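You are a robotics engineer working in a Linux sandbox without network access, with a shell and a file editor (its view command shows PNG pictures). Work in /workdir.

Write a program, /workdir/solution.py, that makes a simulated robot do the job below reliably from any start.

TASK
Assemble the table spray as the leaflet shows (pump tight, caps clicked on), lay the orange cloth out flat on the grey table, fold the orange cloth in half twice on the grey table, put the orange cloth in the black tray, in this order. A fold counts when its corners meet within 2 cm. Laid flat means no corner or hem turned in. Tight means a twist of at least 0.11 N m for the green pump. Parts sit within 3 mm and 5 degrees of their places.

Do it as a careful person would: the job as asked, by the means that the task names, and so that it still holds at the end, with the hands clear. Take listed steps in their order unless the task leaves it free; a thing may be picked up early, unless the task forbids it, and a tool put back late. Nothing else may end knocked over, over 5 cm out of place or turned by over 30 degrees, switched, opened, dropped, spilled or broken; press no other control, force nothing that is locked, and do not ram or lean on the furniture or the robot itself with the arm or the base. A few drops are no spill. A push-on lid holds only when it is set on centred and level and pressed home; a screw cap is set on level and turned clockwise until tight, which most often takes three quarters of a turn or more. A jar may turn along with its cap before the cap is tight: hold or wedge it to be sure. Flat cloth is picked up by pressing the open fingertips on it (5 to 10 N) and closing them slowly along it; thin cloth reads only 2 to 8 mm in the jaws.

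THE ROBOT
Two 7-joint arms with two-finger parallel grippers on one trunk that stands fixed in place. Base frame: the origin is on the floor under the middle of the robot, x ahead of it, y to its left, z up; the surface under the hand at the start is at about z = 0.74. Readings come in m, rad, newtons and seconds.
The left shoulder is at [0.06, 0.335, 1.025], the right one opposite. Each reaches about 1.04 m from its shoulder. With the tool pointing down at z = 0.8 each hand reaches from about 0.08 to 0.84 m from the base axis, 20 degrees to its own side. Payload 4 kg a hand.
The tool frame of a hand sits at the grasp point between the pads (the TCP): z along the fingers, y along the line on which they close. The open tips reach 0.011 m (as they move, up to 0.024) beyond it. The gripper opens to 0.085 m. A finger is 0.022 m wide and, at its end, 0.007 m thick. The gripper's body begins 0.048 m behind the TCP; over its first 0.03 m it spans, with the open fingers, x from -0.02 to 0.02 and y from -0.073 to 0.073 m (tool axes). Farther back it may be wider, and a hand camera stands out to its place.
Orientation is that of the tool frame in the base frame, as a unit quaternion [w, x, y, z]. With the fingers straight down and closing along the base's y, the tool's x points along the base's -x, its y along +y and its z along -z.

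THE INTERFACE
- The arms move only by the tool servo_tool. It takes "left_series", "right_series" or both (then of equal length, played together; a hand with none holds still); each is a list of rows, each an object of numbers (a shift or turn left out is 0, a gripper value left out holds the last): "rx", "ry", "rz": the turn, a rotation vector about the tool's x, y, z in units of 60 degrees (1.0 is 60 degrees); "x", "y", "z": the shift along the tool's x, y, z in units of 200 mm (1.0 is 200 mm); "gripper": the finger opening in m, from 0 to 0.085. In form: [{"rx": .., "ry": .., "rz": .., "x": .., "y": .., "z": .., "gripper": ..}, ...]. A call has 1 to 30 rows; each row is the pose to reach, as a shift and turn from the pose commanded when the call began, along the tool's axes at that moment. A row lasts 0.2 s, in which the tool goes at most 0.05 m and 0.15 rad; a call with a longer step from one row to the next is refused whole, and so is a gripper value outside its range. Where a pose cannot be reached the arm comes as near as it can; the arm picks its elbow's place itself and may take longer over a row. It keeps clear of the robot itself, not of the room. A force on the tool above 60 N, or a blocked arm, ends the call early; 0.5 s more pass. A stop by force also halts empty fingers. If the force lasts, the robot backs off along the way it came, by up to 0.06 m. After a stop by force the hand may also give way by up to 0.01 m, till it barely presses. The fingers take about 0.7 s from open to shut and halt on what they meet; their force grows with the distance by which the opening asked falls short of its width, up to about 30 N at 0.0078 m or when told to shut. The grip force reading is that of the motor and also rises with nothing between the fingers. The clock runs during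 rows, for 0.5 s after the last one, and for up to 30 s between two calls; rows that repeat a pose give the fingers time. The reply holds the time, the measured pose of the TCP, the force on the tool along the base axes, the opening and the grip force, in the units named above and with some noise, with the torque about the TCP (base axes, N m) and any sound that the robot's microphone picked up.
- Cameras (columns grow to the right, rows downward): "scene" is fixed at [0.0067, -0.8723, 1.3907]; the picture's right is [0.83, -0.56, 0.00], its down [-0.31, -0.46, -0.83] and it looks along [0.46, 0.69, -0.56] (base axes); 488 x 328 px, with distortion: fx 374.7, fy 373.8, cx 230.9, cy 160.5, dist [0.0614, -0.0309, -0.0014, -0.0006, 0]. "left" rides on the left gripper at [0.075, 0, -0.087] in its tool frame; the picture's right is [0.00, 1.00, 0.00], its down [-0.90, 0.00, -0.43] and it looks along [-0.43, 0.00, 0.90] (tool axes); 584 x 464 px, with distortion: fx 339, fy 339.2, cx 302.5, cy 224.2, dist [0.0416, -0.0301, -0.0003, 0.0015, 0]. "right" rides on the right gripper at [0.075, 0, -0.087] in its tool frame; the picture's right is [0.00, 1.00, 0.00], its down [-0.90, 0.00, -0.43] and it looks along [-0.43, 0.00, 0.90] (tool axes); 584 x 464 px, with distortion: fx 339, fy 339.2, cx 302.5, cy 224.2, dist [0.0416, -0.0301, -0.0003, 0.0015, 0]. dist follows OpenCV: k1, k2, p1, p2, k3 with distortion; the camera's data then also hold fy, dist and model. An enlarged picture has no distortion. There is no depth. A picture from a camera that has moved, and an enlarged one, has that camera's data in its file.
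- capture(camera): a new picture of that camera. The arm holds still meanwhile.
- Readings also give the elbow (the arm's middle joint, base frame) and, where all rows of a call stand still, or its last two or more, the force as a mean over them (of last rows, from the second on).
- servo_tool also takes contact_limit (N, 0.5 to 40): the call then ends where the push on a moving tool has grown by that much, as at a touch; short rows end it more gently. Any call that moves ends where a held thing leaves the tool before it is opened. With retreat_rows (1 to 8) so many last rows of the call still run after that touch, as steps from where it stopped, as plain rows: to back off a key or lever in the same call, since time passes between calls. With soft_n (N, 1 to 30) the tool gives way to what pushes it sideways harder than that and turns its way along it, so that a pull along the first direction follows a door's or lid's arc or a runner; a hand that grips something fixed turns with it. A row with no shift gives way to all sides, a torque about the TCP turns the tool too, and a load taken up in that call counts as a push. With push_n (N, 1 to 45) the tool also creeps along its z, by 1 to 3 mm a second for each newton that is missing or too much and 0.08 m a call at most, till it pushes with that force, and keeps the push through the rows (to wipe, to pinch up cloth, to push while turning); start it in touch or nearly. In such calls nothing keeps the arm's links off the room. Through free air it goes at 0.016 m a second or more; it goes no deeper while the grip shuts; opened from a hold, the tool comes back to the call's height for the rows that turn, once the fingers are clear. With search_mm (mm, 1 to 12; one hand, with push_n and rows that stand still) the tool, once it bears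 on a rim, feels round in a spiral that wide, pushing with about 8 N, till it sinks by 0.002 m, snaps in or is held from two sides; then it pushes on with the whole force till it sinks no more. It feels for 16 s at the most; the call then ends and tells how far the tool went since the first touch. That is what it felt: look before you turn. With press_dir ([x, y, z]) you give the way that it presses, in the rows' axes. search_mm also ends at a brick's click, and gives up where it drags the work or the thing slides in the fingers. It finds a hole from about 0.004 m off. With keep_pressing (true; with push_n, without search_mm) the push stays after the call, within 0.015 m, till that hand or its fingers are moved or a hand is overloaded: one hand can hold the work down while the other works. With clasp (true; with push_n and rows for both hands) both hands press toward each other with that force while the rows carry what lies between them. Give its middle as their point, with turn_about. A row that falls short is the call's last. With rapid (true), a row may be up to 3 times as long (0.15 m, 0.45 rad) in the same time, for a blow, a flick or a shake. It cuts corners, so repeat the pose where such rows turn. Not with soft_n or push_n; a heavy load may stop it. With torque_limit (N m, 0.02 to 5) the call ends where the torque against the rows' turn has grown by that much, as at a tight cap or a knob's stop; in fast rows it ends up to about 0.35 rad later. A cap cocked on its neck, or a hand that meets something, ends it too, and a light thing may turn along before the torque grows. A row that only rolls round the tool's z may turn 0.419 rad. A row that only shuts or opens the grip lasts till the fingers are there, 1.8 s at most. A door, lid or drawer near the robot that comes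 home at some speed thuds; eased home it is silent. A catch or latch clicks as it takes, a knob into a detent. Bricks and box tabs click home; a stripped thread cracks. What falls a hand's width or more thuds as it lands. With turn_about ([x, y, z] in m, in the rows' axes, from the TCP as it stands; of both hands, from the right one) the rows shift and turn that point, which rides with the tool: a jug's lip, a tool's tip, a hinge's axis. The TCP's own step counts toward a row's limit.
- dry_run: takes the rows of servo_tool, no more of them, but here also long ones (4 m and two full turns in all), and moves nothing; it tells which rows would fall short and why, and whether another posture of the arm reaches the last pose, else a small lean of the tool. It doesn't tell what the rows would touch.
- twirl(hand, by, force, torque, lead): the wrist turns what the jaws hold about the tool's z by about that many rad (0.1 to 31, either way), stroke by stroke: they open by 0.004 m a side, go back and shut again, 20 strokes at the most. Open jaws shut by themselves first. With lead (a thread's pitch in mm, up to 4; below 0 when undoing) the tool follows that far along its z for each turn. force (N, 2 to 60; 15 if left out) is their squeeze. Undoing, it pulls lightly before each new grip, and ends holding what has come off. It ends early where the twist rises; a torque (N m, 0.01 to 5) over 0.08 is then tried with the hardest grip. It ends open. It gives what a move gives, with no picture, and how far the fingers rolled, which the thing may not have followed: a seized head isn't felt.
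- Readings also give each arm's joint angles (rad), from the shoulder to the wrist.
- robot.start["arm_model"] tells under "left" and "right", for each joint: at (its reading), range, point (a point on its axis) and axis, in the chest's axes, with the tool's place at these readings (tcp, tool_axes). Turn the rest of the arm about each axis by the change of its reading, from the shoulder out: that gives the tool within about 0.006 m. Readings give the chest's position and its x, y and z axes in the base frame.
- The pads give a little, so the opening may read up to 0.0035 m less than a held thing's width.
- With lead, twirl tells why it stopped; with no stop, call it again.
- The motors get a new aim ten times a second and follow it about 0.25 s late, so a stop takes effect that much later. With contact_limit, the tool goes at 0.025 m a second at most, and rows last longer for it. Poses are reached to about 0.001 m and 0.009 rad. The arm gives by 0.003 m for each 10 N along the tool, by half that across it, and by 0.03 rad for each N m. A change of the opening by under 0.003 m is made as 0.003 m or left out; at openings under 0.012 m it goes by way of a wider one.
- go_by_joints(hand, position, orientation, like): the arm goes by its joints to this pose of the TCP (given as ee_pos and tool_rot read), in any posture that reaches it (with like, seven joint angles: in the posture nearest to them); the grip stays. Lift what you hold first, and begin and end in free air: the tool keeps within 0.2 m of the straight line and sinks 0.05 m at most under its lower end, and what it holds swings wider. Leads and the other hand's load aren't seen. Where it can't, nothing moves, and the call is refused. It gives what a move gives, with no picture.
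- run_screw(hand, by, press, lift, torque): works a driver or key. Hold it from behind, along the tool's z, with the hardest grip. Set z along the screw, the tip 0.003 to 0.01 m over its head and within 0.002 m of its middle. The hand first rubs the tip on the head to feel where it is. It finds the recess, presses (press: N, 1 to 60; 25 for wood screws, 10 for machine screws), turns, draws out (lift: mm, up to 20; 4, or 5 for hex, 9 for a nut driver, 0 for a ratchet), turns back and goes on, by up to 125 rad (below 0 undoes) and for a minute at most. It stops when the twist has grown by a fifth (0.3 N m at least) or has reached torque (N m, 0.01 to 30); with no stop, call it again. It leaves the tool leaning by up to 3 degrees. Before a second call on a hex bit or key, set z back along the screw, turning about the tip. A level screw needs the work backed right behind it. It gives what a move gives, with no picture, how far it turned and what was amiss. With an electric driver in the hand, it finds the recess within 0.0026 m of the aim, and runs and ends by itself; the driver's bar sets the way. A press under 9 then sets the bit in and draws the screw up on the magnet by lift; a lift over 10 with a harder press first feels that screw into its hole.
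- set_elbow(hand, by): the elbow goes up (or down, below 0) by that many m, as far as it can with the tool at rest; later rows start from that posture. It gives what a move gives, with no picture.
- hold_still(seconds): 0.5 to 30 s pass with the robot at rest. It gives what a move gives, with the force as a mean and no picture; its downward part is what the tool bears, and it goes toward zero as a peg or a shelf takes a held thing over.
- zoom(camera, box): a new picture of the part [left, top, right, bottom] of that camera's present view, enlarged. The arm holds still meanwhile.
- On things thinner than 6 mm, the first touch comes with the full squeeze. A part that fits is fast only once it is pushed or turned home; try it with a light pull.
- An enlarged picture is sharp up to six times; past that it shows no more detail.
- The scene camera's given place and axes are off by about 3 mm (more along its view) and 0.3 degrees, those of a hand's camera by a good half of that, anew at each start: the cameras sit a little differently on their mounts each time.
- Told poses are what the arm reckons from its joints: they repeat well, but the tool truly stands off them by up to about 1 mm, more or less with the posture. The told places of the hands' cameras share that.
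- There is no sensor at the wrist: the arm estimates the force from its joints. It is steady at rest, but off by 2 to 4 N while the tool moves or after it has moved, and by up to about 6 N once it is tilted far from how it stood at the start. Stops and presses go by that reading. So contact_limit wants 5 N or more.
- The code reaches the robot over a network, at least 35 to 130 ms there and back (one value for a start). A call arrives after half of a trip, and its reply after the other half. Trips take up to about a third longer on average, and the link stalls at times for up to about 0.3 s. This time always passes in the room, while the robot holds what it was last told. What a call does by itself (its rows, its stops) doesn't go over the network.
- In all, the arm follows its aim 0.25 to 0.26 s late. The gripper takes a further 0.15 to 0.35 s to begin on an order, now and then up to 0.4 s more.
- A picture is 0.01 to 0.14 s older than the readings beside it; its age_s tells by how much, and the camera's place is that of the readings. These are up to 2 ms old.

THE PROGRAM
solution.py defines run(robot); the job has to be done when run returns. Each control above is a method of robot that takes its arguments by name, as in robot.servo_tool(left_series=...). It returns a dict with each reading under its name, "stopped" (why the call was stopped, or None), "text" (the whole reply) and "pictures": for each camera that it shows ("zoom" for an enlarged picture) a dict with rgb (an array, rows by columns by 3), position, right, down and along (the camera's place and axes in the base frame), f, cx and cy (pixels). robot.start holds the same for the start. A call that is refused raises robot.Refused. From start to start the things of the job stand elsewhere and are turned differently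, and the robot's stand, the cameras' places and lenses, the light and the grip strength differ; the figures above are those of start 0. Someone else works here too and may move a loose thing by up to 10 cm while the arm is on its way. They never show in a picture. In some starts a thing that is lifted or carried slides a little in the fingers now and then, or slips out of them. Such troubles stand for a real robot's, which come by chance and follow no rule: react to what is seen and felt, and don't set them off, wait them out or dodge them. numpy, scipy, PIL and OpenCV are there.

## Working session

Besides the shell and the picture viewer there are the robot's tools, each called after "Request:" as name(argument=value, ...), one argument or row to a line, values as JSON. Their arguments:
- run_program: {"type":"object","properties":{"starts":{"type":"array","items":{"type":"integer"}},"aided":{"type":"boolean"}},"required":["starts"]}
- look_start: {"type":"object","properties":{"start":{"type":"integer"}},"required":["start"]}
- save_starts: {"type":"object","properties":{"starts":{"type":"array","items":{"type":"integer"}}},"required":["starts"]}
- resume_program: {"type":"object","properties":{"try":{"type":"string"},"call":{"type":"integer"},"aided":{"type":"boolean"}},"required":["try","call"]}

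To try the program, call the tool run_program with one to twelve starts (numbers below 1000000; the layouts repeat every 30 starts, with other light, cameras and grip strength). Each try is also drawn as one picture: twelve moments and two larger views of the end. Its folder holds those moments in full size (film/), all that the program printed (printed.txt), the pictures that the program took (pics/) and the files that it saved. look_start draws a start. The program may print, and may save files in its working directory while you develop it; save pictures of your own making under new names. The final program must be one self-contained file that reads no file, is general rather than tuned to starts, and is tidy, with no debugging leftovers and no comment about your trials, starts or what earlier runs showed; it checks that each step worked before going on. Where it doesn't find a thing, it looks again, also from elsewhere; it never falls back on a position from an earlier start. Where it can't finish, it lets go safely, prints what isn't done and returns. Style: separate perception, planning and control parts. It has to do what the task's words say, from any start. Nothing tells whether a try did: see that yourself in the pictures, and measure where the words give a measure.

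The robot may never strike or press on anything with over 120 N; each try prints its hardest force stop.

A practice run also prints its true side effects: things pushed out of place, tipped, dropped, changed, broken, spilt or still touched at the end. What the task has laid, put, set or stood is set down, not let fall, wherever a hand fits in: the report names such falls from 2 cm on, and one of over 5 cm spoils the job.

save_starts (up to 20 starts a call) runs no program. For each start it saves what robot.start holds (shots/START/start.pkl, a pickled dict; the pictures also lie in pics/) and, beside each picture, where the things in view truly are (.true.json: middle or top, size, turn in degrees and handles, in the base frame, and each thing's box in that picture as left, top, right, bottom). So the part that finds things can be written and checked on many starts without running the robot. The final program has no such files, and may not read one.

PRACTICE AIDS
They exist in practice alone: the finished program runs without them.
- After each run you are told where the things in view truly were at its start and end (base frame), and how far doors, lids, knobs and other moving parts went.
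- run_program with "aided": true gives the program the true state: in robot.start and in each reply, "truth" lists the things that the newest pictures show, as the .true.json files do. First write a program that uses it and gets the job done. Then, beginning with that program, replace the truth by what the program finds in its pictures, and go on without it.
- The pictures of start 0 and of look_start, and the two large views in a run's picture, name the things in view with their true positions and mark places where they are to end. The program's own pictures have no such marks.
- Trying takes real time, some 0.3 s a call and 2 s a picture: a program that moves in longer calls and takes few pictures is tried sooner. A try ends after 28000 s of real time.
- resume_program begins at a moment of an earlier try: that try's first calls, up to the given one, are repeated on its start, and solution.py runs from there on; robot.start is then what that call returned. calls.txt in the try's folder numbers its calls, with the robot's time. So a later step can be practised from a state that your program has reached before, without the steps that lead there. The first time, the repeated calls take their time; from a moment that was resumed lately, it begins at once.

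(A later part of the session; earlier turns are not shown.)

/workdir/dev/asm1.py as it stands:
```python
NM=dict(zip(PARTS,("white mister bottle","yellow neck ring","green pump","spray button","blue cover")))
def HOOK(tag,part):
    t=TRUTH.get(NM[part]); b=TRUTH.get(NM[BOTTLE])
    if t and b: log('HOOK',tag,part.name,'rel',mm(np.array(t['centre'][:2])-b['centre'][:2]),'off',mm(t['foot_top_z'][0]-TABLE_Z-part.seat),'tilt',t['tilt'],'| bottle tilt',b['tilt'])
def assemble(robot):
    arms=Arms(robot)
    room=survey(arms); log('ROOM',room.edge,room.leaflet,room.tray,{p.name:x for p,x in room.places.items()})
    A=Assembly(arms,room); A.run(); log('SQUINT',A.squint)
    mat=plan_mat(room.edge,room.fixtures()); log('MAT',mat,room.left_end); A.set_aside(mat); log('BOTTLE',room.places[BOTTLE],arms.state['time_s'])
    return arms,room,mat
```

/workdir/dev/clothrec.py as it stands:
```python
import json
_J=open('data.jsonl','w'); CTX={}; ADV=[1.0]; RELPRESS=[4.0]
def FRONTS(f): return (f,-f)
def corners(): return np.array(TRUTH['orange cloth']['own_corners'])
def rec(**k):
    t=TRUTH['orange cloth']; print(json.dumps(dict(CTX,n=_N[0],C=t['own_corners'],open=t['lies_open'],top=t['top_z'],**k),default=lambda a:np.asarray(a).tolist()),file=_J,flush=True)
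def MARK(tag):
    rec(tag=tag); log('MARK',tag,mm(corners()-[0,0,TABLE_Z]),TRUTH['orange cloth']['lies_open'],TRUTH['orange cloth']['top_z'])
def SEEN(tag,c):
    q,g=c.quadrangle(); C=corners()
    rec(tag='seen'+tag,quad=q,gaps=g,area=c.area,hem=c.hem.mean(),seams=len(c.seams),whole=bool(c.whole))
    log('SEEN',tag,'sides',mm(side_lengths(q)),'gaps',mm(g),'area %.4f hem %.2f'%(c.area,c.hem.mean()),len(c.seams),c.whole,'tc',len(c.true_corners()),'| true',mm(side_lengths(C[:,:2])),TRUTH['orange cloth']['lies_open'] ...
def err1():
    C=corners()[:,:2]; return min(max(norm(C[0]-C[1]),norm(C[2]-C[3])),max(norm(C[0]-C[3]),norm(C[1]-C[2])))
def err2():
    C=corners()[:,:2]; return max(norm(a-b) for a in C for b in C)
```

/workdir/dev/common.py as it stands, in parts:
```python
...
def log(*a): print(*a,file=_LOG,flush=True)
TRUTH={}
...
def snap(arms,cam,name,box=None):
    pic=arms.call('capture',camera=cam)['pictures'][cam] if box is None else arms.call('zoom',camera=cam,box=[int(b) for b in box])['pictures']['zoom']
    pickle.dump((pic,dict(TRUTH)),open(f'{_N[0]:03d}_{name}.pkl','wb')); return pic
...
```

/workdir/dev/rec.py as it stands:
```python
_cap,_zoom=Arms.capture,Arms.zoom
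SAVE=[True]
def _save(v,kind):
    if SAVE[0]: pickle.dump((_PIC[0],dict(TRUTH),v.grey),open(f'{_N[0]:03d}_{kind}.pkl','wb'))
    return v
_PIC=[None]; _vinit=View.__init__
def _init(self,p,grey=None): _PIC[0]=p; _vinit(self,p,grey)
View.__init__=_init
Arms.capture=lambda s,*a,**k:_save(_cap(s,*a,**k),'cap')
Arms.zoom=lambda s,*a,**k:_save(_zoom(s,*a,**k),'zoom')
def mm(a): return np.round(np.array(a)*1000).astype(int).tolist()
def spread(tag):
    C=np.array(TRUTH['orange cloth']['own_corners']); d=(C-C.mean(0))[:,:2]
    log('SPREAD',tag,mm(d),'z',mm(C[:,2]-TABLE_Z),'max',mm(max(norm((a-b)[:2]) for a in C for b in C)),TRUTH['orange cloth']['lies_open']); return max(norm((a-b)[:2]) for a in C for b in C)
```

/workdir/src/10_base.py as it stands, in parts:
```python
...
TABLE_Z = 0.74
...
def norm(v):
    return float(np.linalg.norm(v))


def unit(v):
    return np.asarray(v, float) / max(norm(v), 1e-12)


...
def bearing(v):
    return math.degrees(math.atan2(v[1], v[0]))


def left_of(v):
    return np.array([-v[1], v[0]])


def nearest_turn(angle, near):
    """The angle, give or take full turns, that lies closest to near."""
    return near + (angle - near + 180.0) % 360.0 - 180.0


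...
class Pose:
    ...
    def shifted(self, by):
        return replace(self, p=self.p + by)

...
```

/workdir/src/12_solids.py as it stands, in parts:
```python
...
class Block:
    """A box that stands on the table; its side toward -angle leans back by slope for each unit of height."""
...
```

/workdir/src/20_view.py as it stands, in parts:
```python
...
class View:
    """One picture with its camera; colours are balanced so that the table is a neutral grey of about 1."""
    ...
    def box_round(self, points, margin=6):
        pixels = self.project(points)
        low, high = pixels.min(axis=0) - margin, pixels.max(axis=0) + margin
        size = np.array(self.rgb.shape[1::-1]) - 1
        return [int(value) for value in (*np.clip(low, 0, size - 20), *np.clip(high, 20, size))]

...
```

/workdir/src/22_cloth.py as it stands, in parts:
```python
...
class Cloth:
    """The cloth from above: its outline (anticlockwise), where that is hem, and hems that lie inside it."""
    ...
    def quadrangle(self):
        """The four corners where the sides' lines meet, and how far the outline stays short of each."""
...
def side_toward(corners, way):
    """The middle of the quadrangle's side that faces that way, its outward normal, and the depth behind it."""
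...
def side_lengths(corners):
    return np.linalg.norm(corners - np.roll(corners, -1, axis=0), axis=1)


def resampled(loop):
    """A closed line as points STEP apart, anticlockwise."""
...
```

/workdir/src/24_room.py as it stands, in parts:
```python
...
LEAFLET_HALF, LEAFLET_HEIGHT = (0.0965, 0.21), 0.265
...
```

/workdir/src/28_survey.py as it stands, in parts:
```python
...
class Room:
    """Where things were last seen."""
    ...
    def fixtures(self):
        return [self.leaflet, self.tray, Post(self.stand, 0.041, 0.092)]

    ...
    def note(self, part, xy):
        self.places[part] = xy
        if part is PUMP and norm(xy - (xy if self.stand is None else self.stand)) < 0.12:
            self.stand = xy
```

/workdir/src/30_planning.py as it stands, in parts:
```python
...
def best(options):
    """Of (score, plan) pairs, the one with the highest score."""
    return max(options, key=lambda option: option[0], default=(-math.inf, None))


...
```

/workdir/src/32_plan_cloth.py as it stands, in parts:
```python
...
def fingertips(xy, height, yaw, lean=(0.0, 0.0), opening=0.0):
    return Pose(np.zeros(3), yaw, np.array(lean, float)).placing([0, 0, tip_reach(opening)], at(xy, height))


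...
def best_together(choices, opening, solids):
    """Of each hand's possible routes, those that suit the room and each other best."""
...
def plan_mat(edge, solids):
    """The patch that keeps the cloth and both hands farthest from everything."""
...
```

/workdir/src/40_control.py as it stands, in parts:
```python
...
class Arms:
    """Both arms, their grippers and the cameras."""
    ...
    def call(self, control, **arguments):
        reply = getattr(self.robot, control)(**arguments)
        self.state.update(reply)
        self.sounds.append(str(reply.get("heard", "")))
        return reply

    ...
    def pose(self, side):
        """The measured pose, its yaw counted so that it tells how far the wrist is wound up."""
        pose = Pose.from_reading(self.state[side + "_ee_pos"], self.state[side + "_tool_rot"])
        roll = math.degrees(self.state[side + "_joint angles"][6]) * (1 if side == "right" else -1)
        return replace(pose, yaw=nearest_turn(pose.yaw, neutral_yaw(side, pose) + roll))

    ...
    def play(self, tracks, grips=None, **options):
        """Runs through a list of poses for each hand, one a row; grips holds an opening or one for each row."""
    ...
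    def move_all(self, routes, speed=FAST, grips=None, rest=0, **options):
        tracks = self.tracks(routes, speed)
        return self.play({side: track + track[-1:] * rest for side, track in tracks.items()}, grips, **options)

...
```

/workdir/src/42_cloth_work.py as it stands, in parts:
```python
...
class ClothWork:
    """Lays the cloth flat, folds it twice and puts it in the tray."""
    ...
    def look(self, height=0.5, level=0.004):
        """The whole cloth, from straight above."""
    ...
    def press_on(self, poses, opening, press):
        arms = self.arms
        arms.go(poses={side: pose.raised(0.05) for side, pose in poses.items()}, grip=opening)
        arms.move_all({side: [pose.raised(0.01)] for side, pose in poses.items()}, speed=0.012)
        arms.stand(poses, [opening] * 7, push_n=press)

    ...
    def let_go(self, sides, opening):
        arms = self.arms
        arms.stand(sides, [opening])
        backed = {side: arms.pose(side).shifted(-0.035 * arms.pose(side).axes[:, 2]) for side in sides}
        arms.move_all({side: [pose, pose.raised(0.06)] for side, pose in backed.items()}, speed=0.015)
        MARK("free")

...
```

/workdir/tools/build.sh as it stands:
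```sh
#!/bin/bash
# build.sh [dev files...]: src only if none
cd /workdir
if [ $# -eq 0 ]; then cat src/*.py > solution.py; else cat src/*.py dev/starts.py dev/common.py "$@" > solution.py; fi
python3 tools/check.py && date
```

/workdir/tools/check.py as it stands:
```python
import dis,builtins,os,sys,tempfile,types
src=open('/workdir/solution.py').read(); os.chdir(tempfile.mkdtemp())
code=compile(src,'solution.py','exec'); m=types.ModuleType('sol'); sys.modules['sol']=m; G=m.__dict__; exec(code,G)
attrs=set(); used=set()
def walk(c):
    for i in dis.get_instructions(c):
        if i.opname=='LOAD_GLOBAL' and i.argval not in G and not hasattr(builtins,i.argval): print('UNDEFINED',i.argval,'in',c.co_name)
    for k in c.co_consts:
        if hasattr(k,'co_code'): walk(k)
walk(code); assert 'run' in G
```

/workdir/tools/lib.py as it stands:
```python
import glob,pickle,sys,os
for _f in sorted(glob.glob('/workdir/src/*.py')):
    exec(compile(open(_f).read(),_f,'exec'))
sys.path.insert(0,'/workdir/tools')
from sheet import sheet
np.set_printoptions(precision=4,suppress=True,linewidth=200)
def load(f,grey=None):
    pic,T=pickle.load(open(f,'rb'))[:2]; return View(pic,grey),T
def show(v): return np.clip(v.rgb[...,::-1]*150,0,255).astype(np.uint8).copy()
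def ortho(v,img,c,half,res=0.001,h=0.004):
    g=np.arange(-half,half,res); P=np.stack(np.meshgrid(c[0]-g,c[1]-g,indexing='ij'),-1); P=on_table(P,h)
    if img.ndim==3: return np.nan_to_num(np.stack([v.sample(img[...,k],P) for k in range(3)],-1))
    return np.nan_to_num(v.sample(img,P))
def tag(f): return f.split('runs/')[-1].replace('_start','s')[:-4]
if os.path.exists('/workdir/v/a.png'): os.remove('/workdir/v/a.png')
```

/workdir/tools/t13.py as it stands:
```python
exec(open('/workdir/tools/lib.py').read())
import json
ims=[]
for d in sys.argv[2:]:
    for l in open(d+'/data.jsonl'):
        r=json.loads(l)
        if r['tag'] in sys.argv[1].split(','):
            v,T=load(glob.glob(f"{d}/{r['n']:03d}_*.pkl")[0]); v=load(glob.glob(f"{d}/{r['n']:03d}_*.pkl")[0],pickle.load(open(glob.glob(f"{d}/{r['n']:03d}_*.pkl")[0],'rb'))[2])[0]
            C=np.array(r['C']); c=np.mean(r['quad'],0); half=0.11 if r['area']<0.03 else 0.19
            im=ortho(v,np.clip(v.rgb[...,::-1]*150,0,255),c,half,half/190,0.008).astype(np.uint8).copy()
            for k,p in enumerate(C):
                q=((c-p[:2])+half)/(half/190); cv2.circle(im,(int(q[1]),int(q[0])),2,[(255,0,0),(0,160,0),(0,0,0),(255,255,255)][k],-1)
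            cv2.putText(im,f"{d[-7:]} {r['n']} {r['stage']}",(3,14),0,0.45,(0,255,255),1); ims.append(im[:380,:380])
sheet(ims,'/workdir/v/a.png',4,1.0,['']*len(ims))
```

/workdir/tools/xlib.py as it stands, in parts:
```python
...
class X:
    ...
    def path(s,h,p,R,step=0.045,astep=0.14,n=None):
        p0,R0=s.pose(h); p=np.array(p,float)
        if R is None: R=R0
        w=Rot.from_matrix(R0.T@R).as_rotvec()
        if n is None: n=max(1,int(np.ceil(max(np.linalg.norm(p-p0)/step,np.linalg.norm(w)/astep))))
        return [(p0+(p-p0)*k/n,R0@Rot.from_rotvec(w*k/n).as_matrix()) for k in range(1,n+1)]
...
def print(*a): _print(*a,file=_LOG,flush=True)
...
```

View /workdir/v/a.png

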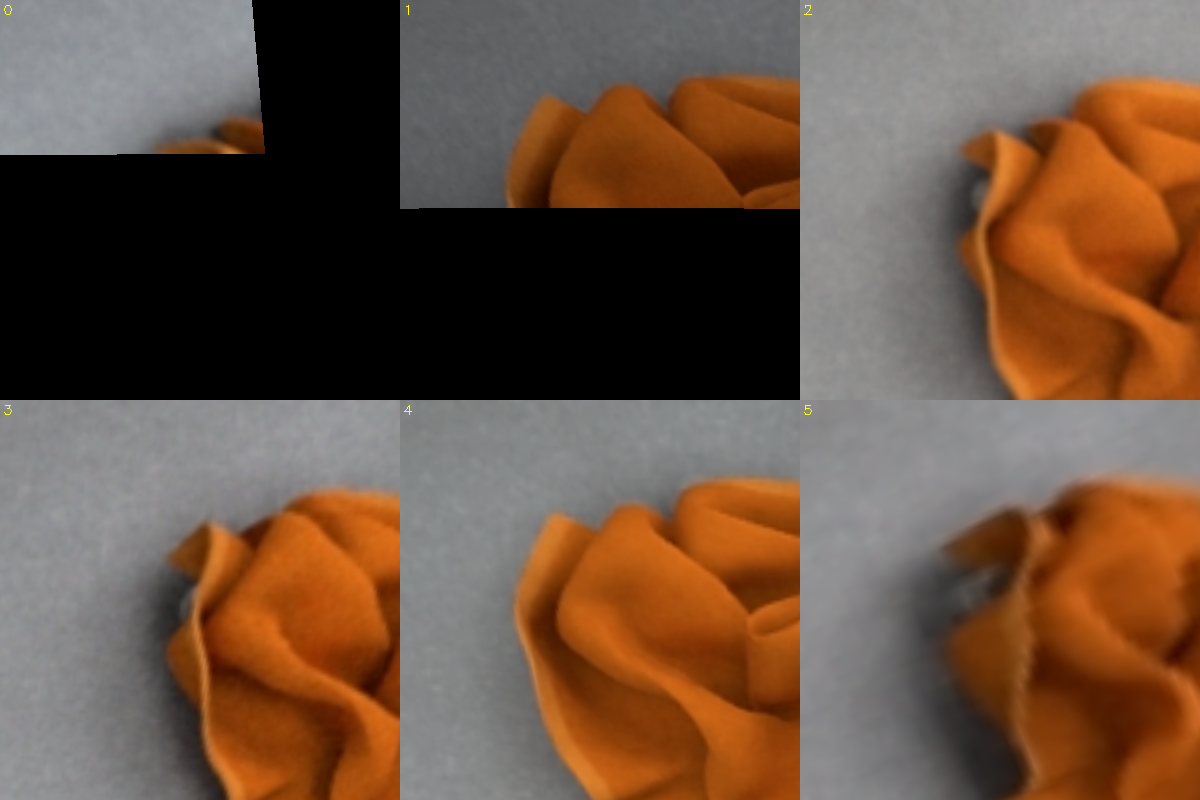

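```bash
cd /workdir && python3 tools/t16.py runs/023_start60 runs/024_start* ; python3 tools/t13.py seenf1,seenf2 runs/024_start67 runs/024_start68 runs/024_start70; cat dev/clothlib.py | sed -n 60,160p
```

```text
60 0 w70 p18 l 0 turn  0 | f1 lat  -1  +1 len  -5  -7 | gath +29 +30 +29 +34 | hang  -2  -6  -2 +10 | lag  +6  -4  -4  +1 side  -2  +2  +4  -4 | 12 z  +4  +7  +9  +9
61 0 w70 p18 l35 turn  0 | f1 lat  +6  -6 len  +8 +10 | gath +33 +31 +32 +32 | hang  -5  -8  +2 +12 | lag  +6  -7  -4  +5 side  -3  -6  +4  +4 | 16 z  +1  +3 +15 +16
62 0 w70 p18 l35 turn  0 | f1 lat +10 -12 len  +6  -6 | gath +30 +27 +32 +31 | hang  -5  -5  -6 +15 | lag  +8  -5  -9  +6 side  -2  -2  +6  -3 | 19 z  +1  +1  +5  +7
62 1 w70 p18 l 0 turn  0 | f1 lat  -7  +2 len  -3  -1 | gath +29 +28 +31 +31 | hang  +2 -19  +7  +9 | lag +16 -18  +2  +0 side  -4 +10  -1  -4 | 37 z  +2  +2  +3 +11
65 0 w70 p18 l35 turn 45 | f1 lat  +3  -1 len  -9  -6 | gath +36 +35 +34 +35 | hang  -2  -4  -4 +12 | lag +10  -5  -7  +3 side  -4  +4  +4  -4 | 19 z  +1  +3  +5  +4
66 0 w70 p12 l35 turn  0 | f1 lat  -4  -3 len  -1  -3 | gath +24 +25 +34 +33 | hang  +0 -30 +12 +18 | lag  +9 -31  +9 +12 side  -6 +23  -7  -9 | 54 z  +3  +6  +9 +17
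66 1 w55 p12 l 0 turn  0 | f1 lat  +6  -6 len  -4  -9 | gath +27 +26 +23 +21 | hang  +2  +0 -10  +6 | lag +10  +1 -12  -0 side  -3  +4  +7  -7 | 24 z  +1  +3  +1  +1
67 0 w55 p18 l 0 turn 45 | f1 lat  -3  +0 len  -1  -3 | gath +26 +26 +22 +21 | hang  +9  -5  -4  +0 | lag +23  -4  -9 -11 side  -4  +1  +3  -0 | 34 z  +1  +1  +3  +8
67 1 w70 p12 l 0 turn 45 | f1 lat  +1  -5 len  -1 -11 | gath +31 +30 +29 +29 | hang  -2  -6  -4 +12 | lag +12  -7  -8  +3 side  -7  -1  +9  -1 | 25 z  +3  +5  +6 +13
68 0 w70 p12 l35 turn 45 | f1 lat  +2  -2 len  -1  -2 | gath +35 +35 +29 +29 | hang  +9  +6 -13  -1 | lag +19  +5 -16  -8 side -12  -6 +11  +6 | 42 z  +1  +6  +2  +5
68 1 w70 p12 l 0 turn 45 | f1 lat  +1  -1 len  +6  -6 | gath +36 +37 +39 +37 | hang  +3  -3  -3  +4 | lag +13  -3  -6  -5 side  -3  -5  +6  +1 | 21 z  +1  +1  +4 +12
69 0 w55 p12 l 0 turn  0 | f1 lat  -3  +4 len  -5  -3 | gath +25 +26 +25 +25 | hang  +1  -5  +2  +2 | lag +22  -6  -8 -10 side  -5  +3  +3  -0 | 32 z  +5  +3  +6  +8
70 0 w70 p12 l35 turn  0 | f1 lat  +3  -6 len  +5  -3 | gath +29 +27 +30 +32 | hang  -3  -7  -7 +16 | lag  +6  -5  -8  +8 side  +2  +0  +2  -4 | 17 z  +3  +8  +9  +7
70 1 w70 p18 l 0 turn  0 | f1 lat  +3  -3 len  -4  -8 | gath +32 +32 +37 +36 | hang  +0  -5  -1  +6 | lag  +7  -2  -4  -2 side  -7  -1  +6  +1 | 17 z  +1  +1  +5  +4
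72 0 w55 p18 l 0 turn 45 | f1 lat  +4  -7 len  +5  -3 | gath +25 +27 +19 +19 | hang  +2  -0 -10  +9 | lag +16  +1 -11  -6 side  -5  -2  +5  +2 | 29 z  +1  +4  +1 +17
    arms.move_all({s:[Q(s,[x0,yc],0.32,span,lean=-15),Q(s,[x0,yc],0.28,span,lean=-15)] for s in SIDES},speed=0.015,rest=2); cl('hang')
    arms.move_all({s:[Q(s,[x0+0.05,yc],0.252,span,lean=-15),Q(s,[x1-0.03,yc],0.022,span),Q(s,[x1,yc],0.012,span)] for s in SIDES},speed=0.016); cl('laid')
    arms.stand(SIDES,[0.055]); arms.move_all({s:[arms.pose(s).raised(0.08)] for s in SIDES},speed=0.02)
    for s in SIDES: snap(arms,s,'free'+s)
def corner_grasp(a,b,body,gap=0.003,side=0.012):
    t=unit(b-a); n=left_of(t); n=n if n@(body-a)>0 else -n
    return a+t*side+n*(W/2-gap),n,t
def do_fold(arms,src,dst,short,gap=0.003,tilt=0,hk=0.36,name='f',side=0.012,drop=0.008,rel=0.03,shift=np.zeros(2)):
    S=true_solids(); body=(dst[0]+dst[1])/2; opts=[]
    for order in ((0,1),(1,0)):
        R={}
        for s,i in zip(SIDES,order):
            xy,n,t=corner_grasp(src[i],src[1-i],body,gap,side); t2=unit(dst[1-i]-dst[i]); n2=left_of(t2); n2=n2 if n2@n>0 else -n2
            end=(dst[0]+dst[1])/2-t2*(norm(src[0]-src[1])/2-side)-n2*short+shift; X=norm(end-xy); o=[]
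            for yaw in (bearing(n)+90,bearing(n)-90):
                rt=[tip(xy,0,yaw,tilt*t)]
                for a in np.linspace(0,np.pi,9)[1:]:
                    k=(1-np.cos(a))/2; k=0.5*k+0.5*a/np.pi
                    rt.append(tip(xy+k*(end-xy),hk*X*np.sin(a)+k*drop,yaw+k*nearest_turn(bearing(n2)-bearing(n),0),tilt*t,0))
                o.append((fitness(s,rt,W,S),rt))
            R[s]=o
        for a in R['left']:
            for b in R['right']: 
                rt={'left':a[1],'right':b[1]}; opts.append((min(a[0],b[0],pair_gap(rt,W)),rt))
    sc,rt=best(opts); log('foldplan',sc)
    pinch_all(arms,{s:rt[s][0] for s in SIDES}); cl('pinched')
    arms.move_all({s:rt[s][1:] for s in SIDES},speed=0.018,rest=1); cl('over')
    arms.stand(SIDES,[rel]); arms.move_all({s:[arms.pose(s).shifted(-0.03*arms.pose(s).axes[:,2]),arms.pose(s).shifted(-0.03*arms.pose(s).axes[:,2]).raised(0.06)] for s in SIDES},speed=0.015)
def spread(tag,ax=None):
    C=cl(tag); d=(C-C[0])[:,:2]
    if ax is not None: d=d@np.array(ax).T
    log('  SPREAD',tag,np.round(d*1000).astype(int).tolist(),'z',np.round((C[:,2]-TABLE_Z)*1000).astype(int).tolist(),'max',round(max(norm((a-b)[:2]) for a in C for b in C),4),TRUTH['orange cloth']['lies_open'])
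def carry(arms,edge_mid,out,depth,goal,us,w=0.045,inset=0.006,f=7,floor=0.004,push=4,off=0.,adv=0):
    xy=edge_mid-out*(inset+w/2); wing=depth-inset-w; opts=[]
    for u in us:
      turn=nearest_turn(bearing(u)-bearing(out),0); end=goal+u*(depth/2-inset-w/2-adv*w/2)+left_of(u)*off
      for yaw in (bearing(out)+90,bearing(out)-90):
        q=tip(xy,0,yaw,w=w); e=tip(end,0.01,yaw+turn); s=tip(end-u*wing,wing,yaw+turn)
        opts.append((min(fitness('right',[q],w,true_solids()),fitness('right',[e,s],w,[]))-abs(turn)*1e-4-(abs(wrist_roll('right',e)-wrist_roll('right',q)-turn)>120),(q,u,turn,end)))
    sc,(q,u,turn,end)=best(opts); log('carryplan',sc,turn)
    arms.move_all({'right':[arms.pose('right').at_z(0.95),q.at_z(0.9),q.raised(0.04)],'left':[arms.pose('left').at_z(0.97),park('left'),park('left')]},grips={'right':w})
    arms.move('right',q.raised(0.012),speed=0.012)
    arms.stand(['right'],[w]*8,push_n=f)
    arms.stand(['right'],list(np.linspace(w,0,7)[1:])+[0],push_n=f); spread('closed')
    def Q(p,h,yaw=q.yaw+turn): return tip(p,h,yaw,w=0)
    arms.move('right',Q(xy,0.03,q.yaw),Q(xy-out*wing*0.45,wing+0.02,q.yaw),Q(xy-out*wing*0.45,wing+0.06,q.yaw),speed=0.012); spread('lifted')
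    s=end-u*(wing+0.025)
    arms.move('right',Q(s,wing+0.06),speed=0.02,rest=2)
    arms.move('right',Q(s,floor+wing+0.008),Q(s+u*0.03,floor+wing-0.01),Q(end-u*0.01,floor+0.014),Q(end,floor+0.008),speed=0.008); spread('down')
    G=[0]*3+list(np.linspace(0,w,7)[1:]); p=arms.pose('right')
    if push: arms.play({'right':[p.shifted(np.r_[u,0]*g/2*adv) for g in G]},{'right':G},push_n=push)
    else: arms.stand(['right'],[w])
    arms.move('right',arms.pose('right').raised(0.06),speed=0.015); spread('clear')
def to_tray(arms,C,x,y,var):
    """C: meeting corner; x,y: unit vectors from it along D (toward crease) and along C (toward spine)"""
    t=TRUTH['cloth tray']; tr=np.array(t['top'][:2]); us=[heading(t['yaw']+k*90) for k in range(4)]; D=0.143
    sg=np.sign(left_of(-y)@x)
    if var=='mid': carry(arms,C+x*D/2,-y,D,tr,us)
    if var=='midfree': carry(arms,C+x*D/2,-y,D,tr,us,push=0)
    if var=='near': carry(arms,C+x*0.04,-y,D,tr,us,push=0,off=-sg*0.03)
    if var=='corner': carry(arms,C,-unit(x+y),D*1.41,tr,[heading(t['yaw']+45+k*90) for k in range(4)],inset=0.008,push=0)
    if var=='cornerpush': carry(arms,C,-unit(x+y),D*1.41,tr,[heading(t['yaw']+45+k*90) for k in range(4)],inset=0.008)
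    overhead(arms,tr,'tray',0.3); spread('end')
def lift_fold(arms,ends,u,half,goal,w=0.04,tilt=0,side=0.014,one=False,f=7,hend=0.008):
    """ends: both ends of the fold line; u: stroke direction; half: length of each half; goal: where the crease is to lie"""
    S=true_solids(); mid=(ends[0]+ends[1])/2; t=unit(ends[1]-ends[0]); n=left_of(t); n=n if n@u>0 else -n
    span=norm(ends[1]-ends[0])-2*side; wing=half-w/2; turn=nearest_turn(bearing(u)-bearing(n),0); t2=heading(bearing(t)+turn)
    def route(k,yaw):
        a=mid+t*k*span/2; e=goal+t2*k*(span/2); L=-t*k*tilt; L2=-t2*k*tilt; s=e-u*(wing+0.03)
        def Q(p,h): return tip(p,h,yaw+turn,L2,0)
        return [tip(a,0,yaw,L,w),tip(a,0.03,yaw,L,0),tip(a,half+0.015,yaw,L,0),Q(s,half+0.015),Q(s,half-0.004),Q(s+u*0.035,wing-0.012),Q(e-u*0.012,hend+0.008),Q(e,hend)]
    opts=[]; yaws=(bearing(n)+90,bearing(n)-90)
    if one:
        for y in yaws: r=route(0,y); opts.append((fitness('right',r,w,S),{'right':r}))
    else:
      for k in (1,-1):
        for a in yaws:
            for b in yaws:
                rt={'left':route(k,a),'right':route(-k,b)}; opts.append((min(fitness('left',rt['left'],w,S),fitness('right',rt['right'],w,S),pair_gap(rt,w)),rt))
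    sc,rt=best(opts); log('foldplan',sc); H=list(rt)
    pinch_all(arms,{s:rt[s][0] for s in H},f,w); cl('pinched')
    arms.move_all({s:rt[s][1:5] for s in H},speed=0.014,rest=2); cl('hang')
    arms.move_all({s:rt[s][5:] for s in H},speed=0.011); cl('down')
    arms.stand(H,[0.03]); arms.move_all({s:[arms.pose(s).shifted(-0.03*arms.pose(s).axes[:,2]),arms.pose(s).shifted(-0.03*arms.pose(s).axes[:,2]).raised(0.06)] for s in H},speed=0.015)
def two_lift_folds(arms,C,one=False):
    c=C.mean(0); o=np.argsort(C[:,0]); near=sorted(o[:2],key=lambda i:C[i,1]); far=sorted(o[2:],key=lambda i:C[i,1])
    x,y=np.eye(2)
    lift_fold(arms,(C[near]+C[far])/2,x,0.148,c+x*0.03)
    C=overhead(arms,c-x*0.04,'fold1',0.38)[:,:2]; log('ERR1',np.round((C[far]-C[near])*1000).tolist())
    A=[(C[near[k]]+C[far[k]])/2 for k in (0,1)]; yy=unit(A[1]-A[0]); xx=-left_of(yy); m=(A[0]+A[1])/2
    lift_fold(arms,[m,m+xx*0.14],y,0.148,m+xx*0.07+y*0.04,w=0.045,tilt=0 if one else 12,side=0.016,one=one,hend=0.012)
    C=overhead(arms,m+xx*0.07-y*0.03,'fold2',0.3)[:,:2]; log('ERR2',np.round((C[[far[0],far[1],near[1]]]-C[near[0]])*1000).tolist()); spread('fold2')
    return C

def survey_shots(arms):
    for k,y in enumerate((0.12,0.24)):
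        arms.move_all({s:[Pose(np.array([0.42,y*g,1.08]),0.,np.array([30.,0]))] for s,g in zip(SIDES,(1,-1))})
        for s in SIDES: snap(arms,s,f'far{k}{s}')
    for k,(x,y) in enumerate(((0.56,0.30),(0.42,0.16))):
        arms.move_all({s:[Pose(np.zeros(3),180.,np.array([20.,0])).placing(CAMERA_AT,at([x,y*g],0.44))] for s,g in zip(SIDES,(1,-1))})
        for s in SIDES: snap(arms,s,f'top{k}{s}')
```

View /workdir/v/a.png

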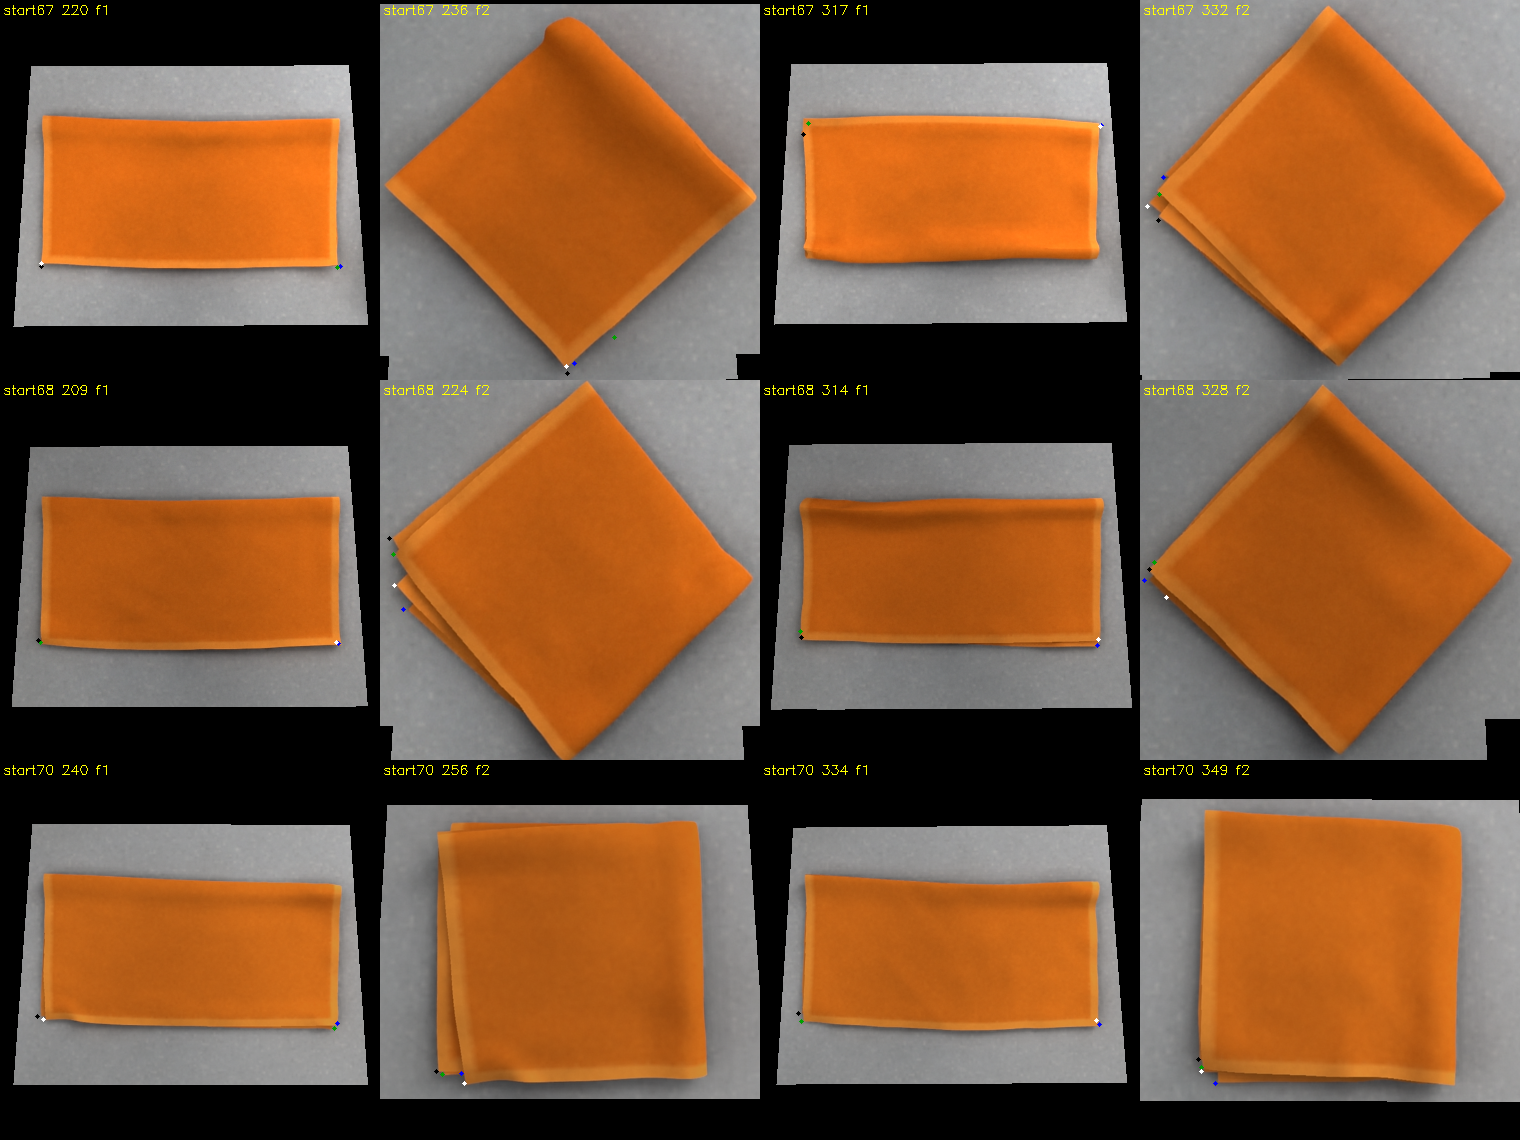

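```bash
cd /workdir && cat dev/cloth5.py; sed -n 70,80p runs/023_start60/calls.txt | cut -c1-150; python3 - <<'E'
import pickle,glob
f=sorted(glob.glob('/workdir/runs/023_start60/*.pkl'))[3]
T=pickle.load(open(f,'rb'))[1]
for k,v in T.items(): print(k,{a:b for a,b in v.items() if a not in('box','name')})
E
grep -n "SEEN\|ERR" runs/023_start60/log.txt | cut -c1-140; cat runs/023_start60/data.jsonl | cut -c1-100 | grep f1
```

```text
VARS=[dict(o=0.07,w=0.045,inset=0.010,push=4,adv=0),dict(o=0.035,w=0.045,inset=0.010,push=4,adv=0),dict(o=0.035,w=0.045,inset=0.010,push=4,adv=1),
      dict(o=0.07,w=0.045,inset=0.010,push=4,adv=1),dict(o=0.05,w=0.04,inset=0.016,push=6,adv=1),dict(o=0.05,w=0.058,inset=0.008,push=4,adv=1)]
def run(robot):
    arms=Arms(robot); sid=start_id(robot)
    for t in robot.start['truth']: TRUTH[t['name']]=t
    survey_shots(arms)
    c=np.array(TRUTH['orange cloth']['centre'])[:2]; C=overhead(arms,c,'heap',0.36)[:,:2]
    edge=TRUTH['grey table']['top'][0]-0.34; tr=TRUTH['cloth tray']; a=np.radians(tr['yaw']%90)
    yc=tr['top'][1]+0.11*(np.cos(a)+np.sin(a))+0.175
    x0=max(0.215,edge-0.04); x1=x0+0.325
    G=[]
    for i,j in ((3,2),(2,3)):
        n=unit(c-C[i]); t=left_of(n); t=t if t@(C[j]-C[i])>0 else -t; G.append((C[i]+n*0.02,n,t))
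    do_lay(arms,G,yc,x0,x1,0.044); c=np.array([x1-0.10,yc])
    for k in range(4):
        C=overhead(arms,c,f'lay{k}')[:,:2]
        L=[norm(C[i]-C[(i+1)%4]) for i in range(4)]; log('sides',np.array(L))
        if min(L)>0.287 and TRUTH['orange cloth']['lies_open']>0.96: break
        if k==3: return
        i=int(np.argmax(np.array(L)+[0.01,0,0,0])); a,b=C[i],C[(i+1)%4]
        do_lay(arms,[corner_grasp(a,b,C.mean(0)),corner_grasp(b,a,C.mean(0))],yc,x0,x1)
    C=two_lift_folds(arms,C,one=sid%2==1); x,y=np.eye(2); home=C.mean(0)+0.07*(x+y)
    for k in range(3):
        i=(sid//2+k*2+(k==2)*(sid%2))%6; v=dict(VARS[i]); o=v.pop('o'); P=np.array([C[:,0].mean(),C[:,1].min()])
        carry(arms,P+x*o,-y,0.143,home,[-y],floor=0,off=o-0.0715,**v)
        D=overhead(arms,home-y*0.03,f'carry{k}',0.3)[:,:2]
        ch=(D-D.mean(0))-(C-C.mean(0)); log('CHANGE',i,np.round(ch*1000).astype(int).tolist(),'max',round(max(norm(a-b) for a in D for b in D),4)); C=D
        if max(norm(a-b) for a in D for b in D)>0.04: break
70 182.2 s servo_tool
71 188.2 s servo_tool
72 189.5 s servo_tool
73 191.5 s servo_tool
74 195.5 s servo_tool
75 199.4 s servo_tool
76 199.5 s capture
77 199.5 s zoom
78 209.2 s servo_tool
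79 210.7 s servo_tool
80 212.7 s servo_tool
white mister bottle {'centre': [0.606, 0.162, 0.803], 'size': [0.042, 0.042, 0.127], 'yaw': 129.0, 'tilt': 0, 'foot_top_z': [0.74, 0.867]}
yellow neck ring {'centre': [0.31, 0.251, 0.744], 'size': [0.032, 0.032, 0.009], 'yaw': -175.0, 'tilt': 0, 'foot_top_z': [0.74, 0.749]}
green pump {'centre': [0.382, 0.122, 0.809], 'size': [0.029, 0.029, 0.118], 'yaw': -86.0, 'tilt': 0, 'foot_top_z': [0.75, 0.868]}
spray button {'centre': [0.574, 0.002, 0.748], 'size': [0.016, 0.016, 0.017], 'yaw': -99.0, 'tilt': 0, 'foot_top_z': [0.74, 0.757]}
blue cover {'centre': [0.37, 0.218, 0.756], 'size': [0.029, 0.029, 0.033], 'yaw': -163.0, 'tilt': 0, 'foot_top_z': [0.74, 0.773]}
orange cloth {'centre': [0.363, -0.079, 0.756], 'corners': [[0.216, -0.059, 0.75], [0.425, -0.191, 0.753], [0.446, -0.025, 0.745], [0.396, 0.018, 0.75]], 'top_z': 0.787, 'own_corners': [[0.446, -0.025, 0.745], [0.416, -0.119, 0.743], [0.431, -0.186, 0.744], [0.214, -0.052, 0.76]], 'lies_open': 0.33}
grey table {'top': [0.53, -0.11, 0.74], 'size': [1.2, 0.68], 'yaw': -90.0}
cloth tray {'top': [0.375, -0.45, 0.744], 'size': [0.214, 0.214], 'yaw': -102.0}
pump stand {'centre': [0.382, 0.122, 0.786], 'size': [0.06, 0.056, 0.092], 'yaw': -86.0, 'tilt': 0, 'foot_top_z': [0.74, 0.832]}
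leaflet {'centre': [0.764, -0.021, 0.873], 'size': [0.42, 0.193, 0.265], 'yaw': -92.0, 'tilt': 0, 'foot_top_z': [0.74, 1.005]}
black tray {'centre': [0.375, -0.45, 0.755], 'size': [0.22, 0.22, 0.03], 'yaw': -102.0, 'tilt': 0, 'foot_top_z': [0.74, 0.77]}
9:SEEN lay sides [200, 105, 284, 44] gaps [0, 0, 8, 21] area 0.0288 hem 0.66 0 True tc 2 | true [99, 69, 255, 234] 0.33
27:SEEN lay sides [292, 191, 256, 266] gaps [0, 2, 1, 25] area 0.0604 hem 0.73 234 True tc 3 | true [147, 240, 268, 294] 0.7
45:SEEN lay sides [285, 295, 294, 289] gaps [0, 0, 2, 1] area 0.0855 hem 0.93 0 True tc 3 | true [293, 296, 286, 286] 0.99
63:SEEN lay sides [294, 295, 294, 295] gaps [1, 1, 2, 1] area 0.0869 hem 1.00 0 True tc 4 | true [293, 295, 298, 297] 1.0
80:SEEN f1 sides [148, 298, 148, 301] gaps [0, 1, 3, 0] area 0.0441 hem 0.67 0 True tc 2 | true [5, 298, 7, 298] 0.51
81:ERR1 7 Knack(opening=0.04, press=10.0, hanging=0.125, drag=0.08, lean=0.0, low=0.012, lead=0.003, release=0.03, inset=0.016, taut=0.002, 
99:SEEN f2 sides [148, 153, 148, 150] gaps [0, 7, 1, 2] area 0.0224 hem 0.52 0 True tc 3 | true [11, 2, 10, 5] 0.27
100:ERR2 12 Knack(opening=0.07, press=18.0, hanging=0.125, drag=0.055, lean=0.0, low=0.012, lead=0.008, release=0.03, inset=0.016, taut=0.0,
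119:SEEN st sides [154, 151, 144, 150] gaps [7, 8, 4, 1] area 0.0219 hem 0.53 34 True tc 1 | true [8, 12, 2, 8] 0.26
120:ERRS 13 Knack(opening=0.045, press=10.0, hanging=0.11, drag=0.025, lean=0.0, low=0.008, lead=8.0, release=0.045, inset=0.006, taut=0.0, 
139:SEEN st sides [150, 160, 145, 147] gaps [3, 14, 2, 3] area 0.0217 hem 0.53 89 True tc 3 | true [22, 24, 8, 6] 0.26
140:ERRS 24 Knack(opening=0.045, press=10.0, hanging=0.11, drag=0.025, lean=0.0, low=0.008, lead=0.0, release=0.045, inset=0.006, taut=0.0, 
159:SEEN st sides [159, 160, 148, 156] gaps [8, 11, 3, 7] area 0.0227 hem 0.51 83 True tc 4 | true [28, 32, 6, 3] 0.26
160:ERRS 32 Knack(opening=0.045, press=10.0, hanging=0.11, drag=0.025, lean=0.0, low=0.008, lead=8.0, release=0.045, inset=0.006, taut=0.0, 
{"cycle": 0, "stage": "f1", "knack": {"opening": 0.04, "press": 10.0, "hanging": 0.125, "drag": 0.08
{"cycle": 0, "stage": "f1", "knack": {"opening": 0.04, "press": 10.0, "hanging": 0.125, "drag": 0.08
{"cycle": 0, "stage": "f1", "knack": {"opening": 0.04, "press": 10.0, "hanging": 0.125, "drag": 0.08
{"cycle": 0, "stage": "f1", "knack": {"opening": 0.04, "press": 10.0, "hanging": 0.125, "drag": 0.08
{"cycle": 0, "stage": "f1", "knack": {"opening": 0.04, "press": 10.0, "hanging": 0.125, "drag": 0.08
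```

```bash
cd /workdir && cat > dev/turn1.py <<'E'
import os
def true_room(arms):
    arms.call('capture',camera='scene'); T=TRUTH; t=T['cloth tray']; e=T['grey table']['top'][0]-0.34
    l=T['leaflet']; r=Room(e,T["grey table"]["top"][1]+0.6,Block(np.array(l['centre'][:2]),l['yaw']+90,LEAFLET_HALF,0.265,0.57),Block(np.array(t['top'][:2]),t['yaw'],(0.11,0.11),0.03))
    c=np.array(T['orange cloth']['corners'])[:,:2]
    r.cloth=Cloth(resampled(np.vstack([np.linspace(a,b,30) for a,b in zip(c,np.roll(c,-1,0))])),None,None,True)
    for p,n in NM.items():
        if n in T: r.note(p,np.array(T[n]['centre'][:2]))
    if r.stand is None: r.stand=np.array(T['pump stand']['centre'][:2])
    else: r.stand=np.array(T.get('pump stand',T['green pump'])['centre'][:2])
    return r
def turn_route(E,out,F,outF,v,twist,tilt=np.zeros(2)):
    bite=v['w']-v['gap']; yaw=bearing(out)+twist; turn=nearest_turn(bearing(-outF)-bearing(out),0)
    mid=E-out*(v['w']/2-v['gap']); p0=mid-out*v['scoop']*(v['w']/2-0.004); p1=F-outF*v['flap']+out*(1-v['scoop'])*v['w']/2*0.9; X=norm(p1-p0)
    route=[fingertips(mid,0,yaw,tilt-out*v['tin'],v['w'])]
    for a in np.linspace(0,np.pi,11)[1:]:
        k=0.5*(1-np.cos(a))/2+0.5*a/np.pi
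        route.append(fingertips(p0+k*(p1-p0),v['arc']*X*np.sin(a)+k*v['low'],yaw+k*turn,tilt+out*(v['lean']*min(1,1.5*k)-v['tin']*(1-k))))
    return route
def turn_over(W,cloth,open_,v):
    arms=W.arms; Q=cloth.quadrangle()[0]; opts=[]
    for sg in (1,-1):
        way=left_of(open_)*sg; (E,out,_),(F,outF,_)=side_toward(Q,way),side_toward(Q,-way); half=side_toward(Q,open_)[2]/2
        tE=left_of(out)*np.sign(left_of(out)@open_); tF=left_of(outF)*np.sign(left_of(outF)@open_)
        if v['hands']==1:
            a=half-v['aside']; combos=[{'right':a}]
        else: a=half-v['aside']; combos=[{'right':a,'left':-a},{'right':-a,'left':a}]
        for cb in combos:
            ch={s:[turn_route(E+tE*a,out,F+tF*a,outF,v,tw,-tE*np.sign(a)*t) for tw in (90,-90) for t in ((0,) if v['hands']==1 else (0,10,20))] for s,a in cb.items()}
            m,r=best_together(ch,v['w'],W.solids); opts.append((min(m,0.004)-0.002*out[1],(m,r,out)))
    m,routes,out=best(opts)[1]; log('TURNPLAN',mm(m),out,[np.round(r[0].lean) for r in routes.values()])
    if m<-0.006: return None
    W.press_on({s:r[0] for s,r in routes.items()},v['w'],v['press'])
    ops=[*np.arange(v['w'],0.012,-0.004)[1:],0.,0.,0.,0.]
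    tr={s:[arms.pose(s).shifted(np.r_[out,0]*v['scoop']*(max(o,0.008)-v['w'])/2) for o in ops] for s in routes}
    arms.play(tr,{s:ops for s in routes},push_n=v['press']); MARK('pinched')
    arms.move_all({s:r[1:6] for s,r in routes.items()},speed=0.014); MARK('hang')
    if v.get('pic'): snap(arms,'scene','top',W.box(arms.pose('right').p))
    arms.move_all({s:r[6:] for s,r in routes.items()},speed=0.012,rest=1); MARK('down')
    if v.get('pic'): snap(arms,'scene','down',W.box(arms.pose('right').p))
    W.let_go(list(routes),v['rel']); W.place=cloth.centre-out*0.07
    return out
def report(tag,C0,way,open_):
    C=corners(); e=np.argsort(C0[:,:2]@way); low=sorted(e[:2],key=lambda i:C0[i,2]); up=sorted(e[2:],key=lambda i:-C0[i,2]); o=low+up
    d=C[o,:2]-C[o[:2],:2].mean(0); ax=np.array([way,open_]).T
    log('RESULT',tag,'max',mm(err2()),'lag',mm(d@way),'side',mm(d@open_),'z',mm(C[o,2]-TABLE_Z),'| before',mm((C0[o[1],:2]-C0[o[0],:2])@ax),mm((C0[o[3],:2]-C0[o[2],:2])@ax),'base moved',mm((C[o[:2],:2]-C0[o[:2],:2]).mean(0)@ax))
BASE=dict(hands=1,aside=0.04,w=0.04,gap=0.004,scoop=1.0,tin=4,press=8,arc=0.36,lean=0,low=0.014,flap=0.032,rel=0.07)
def open_side(cloth):
    Q=cloth.quadrangle()[0]; L=side_lengths(Q); i=int(np.argmax(L)); n=left_of(unit(Q[(i+1)%4]-Q[i]))
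    return n*np.sign(n@(corners()[:,:2].mean(0)-Q.mean(0)))
E
cat > dev/turn2.py <<'E'
VARS=[dict(),dict(hands=2,aside=0.016),dict(aside=0.074),dict(scoop=0.0,gap=0.003,tin=0),dict(lean=25),dict(hands=2,aside=0.016,lean=25)]
def run(robot):
    arms=Arms(robot); room=true_room(arms); W=ClothWork(arms,room,plan_mat(room.edge,room.fixtures())); log(os.getcwd())
    sv=View(arms.call('capture',camera='scene')['pictures']['scene']); W.box=lambda p: sv.box_round(np.array([p]),45)
    try: k=int(os.path.basename(os.getcwd())[:3])
    except Exception: k=os.urandom(1)[0]
    v=dict(BASE,**VARS[k%len(VARS)],pic=1); log('VAR',v)
    cloth=W.look(0.44); SEEN('f1',cloth); C0=corners(); open_=open_side(cloth)
    way=turn_over(W,cloth,open_,v)
    if way is None: return
    cloth=W.look(0.32,0.01); SEEN('f2',cloth); report(VARS[k%len(VARS)],C0,way,open_)
E
tools/build.sh dev/rec.py dev/clothrec.py dev/asm1.py dev/turn1.py dev/turn2.py
```

```text
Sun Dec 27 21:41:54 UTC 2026
```

Request:
resume_program(
  try="023_start60",
  call=75,
  aided=true,
)

```text
start 60: the program crashed; ended at 199 s after 1 calls; force stops 0; side effects: none; picture: runs/025_start60/film.png
truly, at the start (base frame, m): white mister bottle middle [0.606, 0.162, 0.803], turned 129.0 degrees; yellow neck ring middle [0.31, 0.251, 0.744], turned -175.0 degrees; green pump middle [0.382, 0.122, 0.809], turned -86.0 degrees; spray button middle [0.574, 0.002, 0.748], turned -99.0 degrees; blue cover middle [0.37, 0.218, 0.756], turned -163.0 degrees; orange cloth middle [0.363, -0.079, 0.756], its own corners [[0.446, -0.025, 0.745], [0.416, -0.119, 0.743], [0.431, -0.186, 0.744], [0.214, -0.052, 0.76]], 33% lying open; grey table top [0.53, -0.11, 0.74], turned -90.0 degrees; cloth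 tray top [0.375, -0.45, 0.744], turned -102.0 degrees; pump stand middle [0.382, 0.122, 0.786], turned -86.0 degrees; black tray middle [0.375, -0.45, 0.755], turned -102.0 degrees; leaflet middle [0.764, -0.021, 0.873], turned -92.0 degrees
truly, at the end (base frame, m): white mister bottle middle [0.606, 0.162, 0.803], turned 129.0 degrees; yellow neck ring middle [0.31, 0.251, 0.744], turned -175.0 degrees; green pump middle [0.382, 0.122, 0.809], turned -86.0 degrees; spray button middle [0.578, 0.01, 0.748], turned -117.0 degrees; blue cover middle [0.37, 0.218, 0.756], turned -163.0 degrees; orange cloth middle [0.4, -0.118, 0.743], its own corners [[0.327, -0.266, 0.741], [0.332, -0.267, 0.741], [0.336, 0.031, 0.741], [0.329, 0.032, 0.742]], 51% lying open; grey table top [0.53, -0.11, 0.74], turned -90.0 degrees; cloth tray top [0.375, -0.45, 0.744], turned -102.0 degrees; pump stand middle [0.382, 0.122, 0.786], turned -86.0 degrees
Traceback (most recent call last):
  File "solution.py", line 1902, in run
    arms=Arms(robot); room=true_room(arms); W=ClothWork(arms,room,plan_mat(room.edge,room.fixtures())); log(os.getcwd())
                           ~~~~~~~~~^^^^^^
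  File "solution.py", line 1853, in true_room
    l=T['leaflet']; r=Room(e,T["grey table"]["top"][1]+0.6,Block(np.array(l['centre'][:2]),l['yaw']+90,LEAFLET_HALF,0.265,0.57),Block(np.array(t['top'][:2]),t['yaw'],(0.11,0.11),0.03))
      ~^^^^^^^^^^^
KeyError: 'leaflet'
```

Request:
resume_program(
  try="013_start5",
  call=14,
  aided=true,
)

```text
start 5: the program ran to its end; ended at 85 s after 24 calls; force stops 0; side effects: none; picture: runs/026_start5/film.png
truly, at the start (base frame, m): white mister bottle middle [0.331, 0.276, 0.803], turned -165.0 degrees; yellow neck ring middle [0.538, 0.285, 0.744], turned 64.0 degrees; green pump middle [0.487, 0.423, 0.809], turned -70.0 degrees; spray button middle [0.424, 0.252, 0.748], turned -69.0 degrees; blue cover middle [0.471, 0.302, 0.756], turned -109.0 degrees; orange cloth middle [0.363, 0.054, 0.757], its own corners [[0.456, 0.095, 0.748], [0.426, 0.005, 0.743], [0.413, -0.06, 0.743], [0.217, 0.091, 0.753]], 29% lying open; grey table top [0.53, 0.09, 0.74], turned -90.0 degrees; cloth tray top [0.442, -0.28, 0.744], turned -110.0 degrees; pump stand middle [0.487, 0.423, 0.786], turned -70.0 degrees
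truly, at the end (base frame, m): white mister bottle middle [0.331, 0.276, 0.803], turned -165.0 degrees; yellow neck ring middle [0.538, 0.285, 0.744], turned 64.0 degrees; green pump middle [0.487, 0.423, 0.809], turned -70.0 degrees; spray button middle [0.424, 0.252, 0.748], turned -69.0 degrees; blue cover middle [0.471, 0.302, 0.756], turned -109.0 degrees; orange cloth middle [0.418, -0.02, 0.745], its own corners [[0.283, -0.108, 0.755], [0.281, -0.104, 0.746], [0.573, -0.112, 0.741], [0.465, 0.108, 0.741]], 57% lying open; grey table top [0.53, 0.09, 0.74], turned -90.0 degrees; cloth tray top [0.442, -0.28, 0.744], turned -110.0 degrees; pump stand middle [0.487, 0.423, 0.786], turned -70.0 degrees
```

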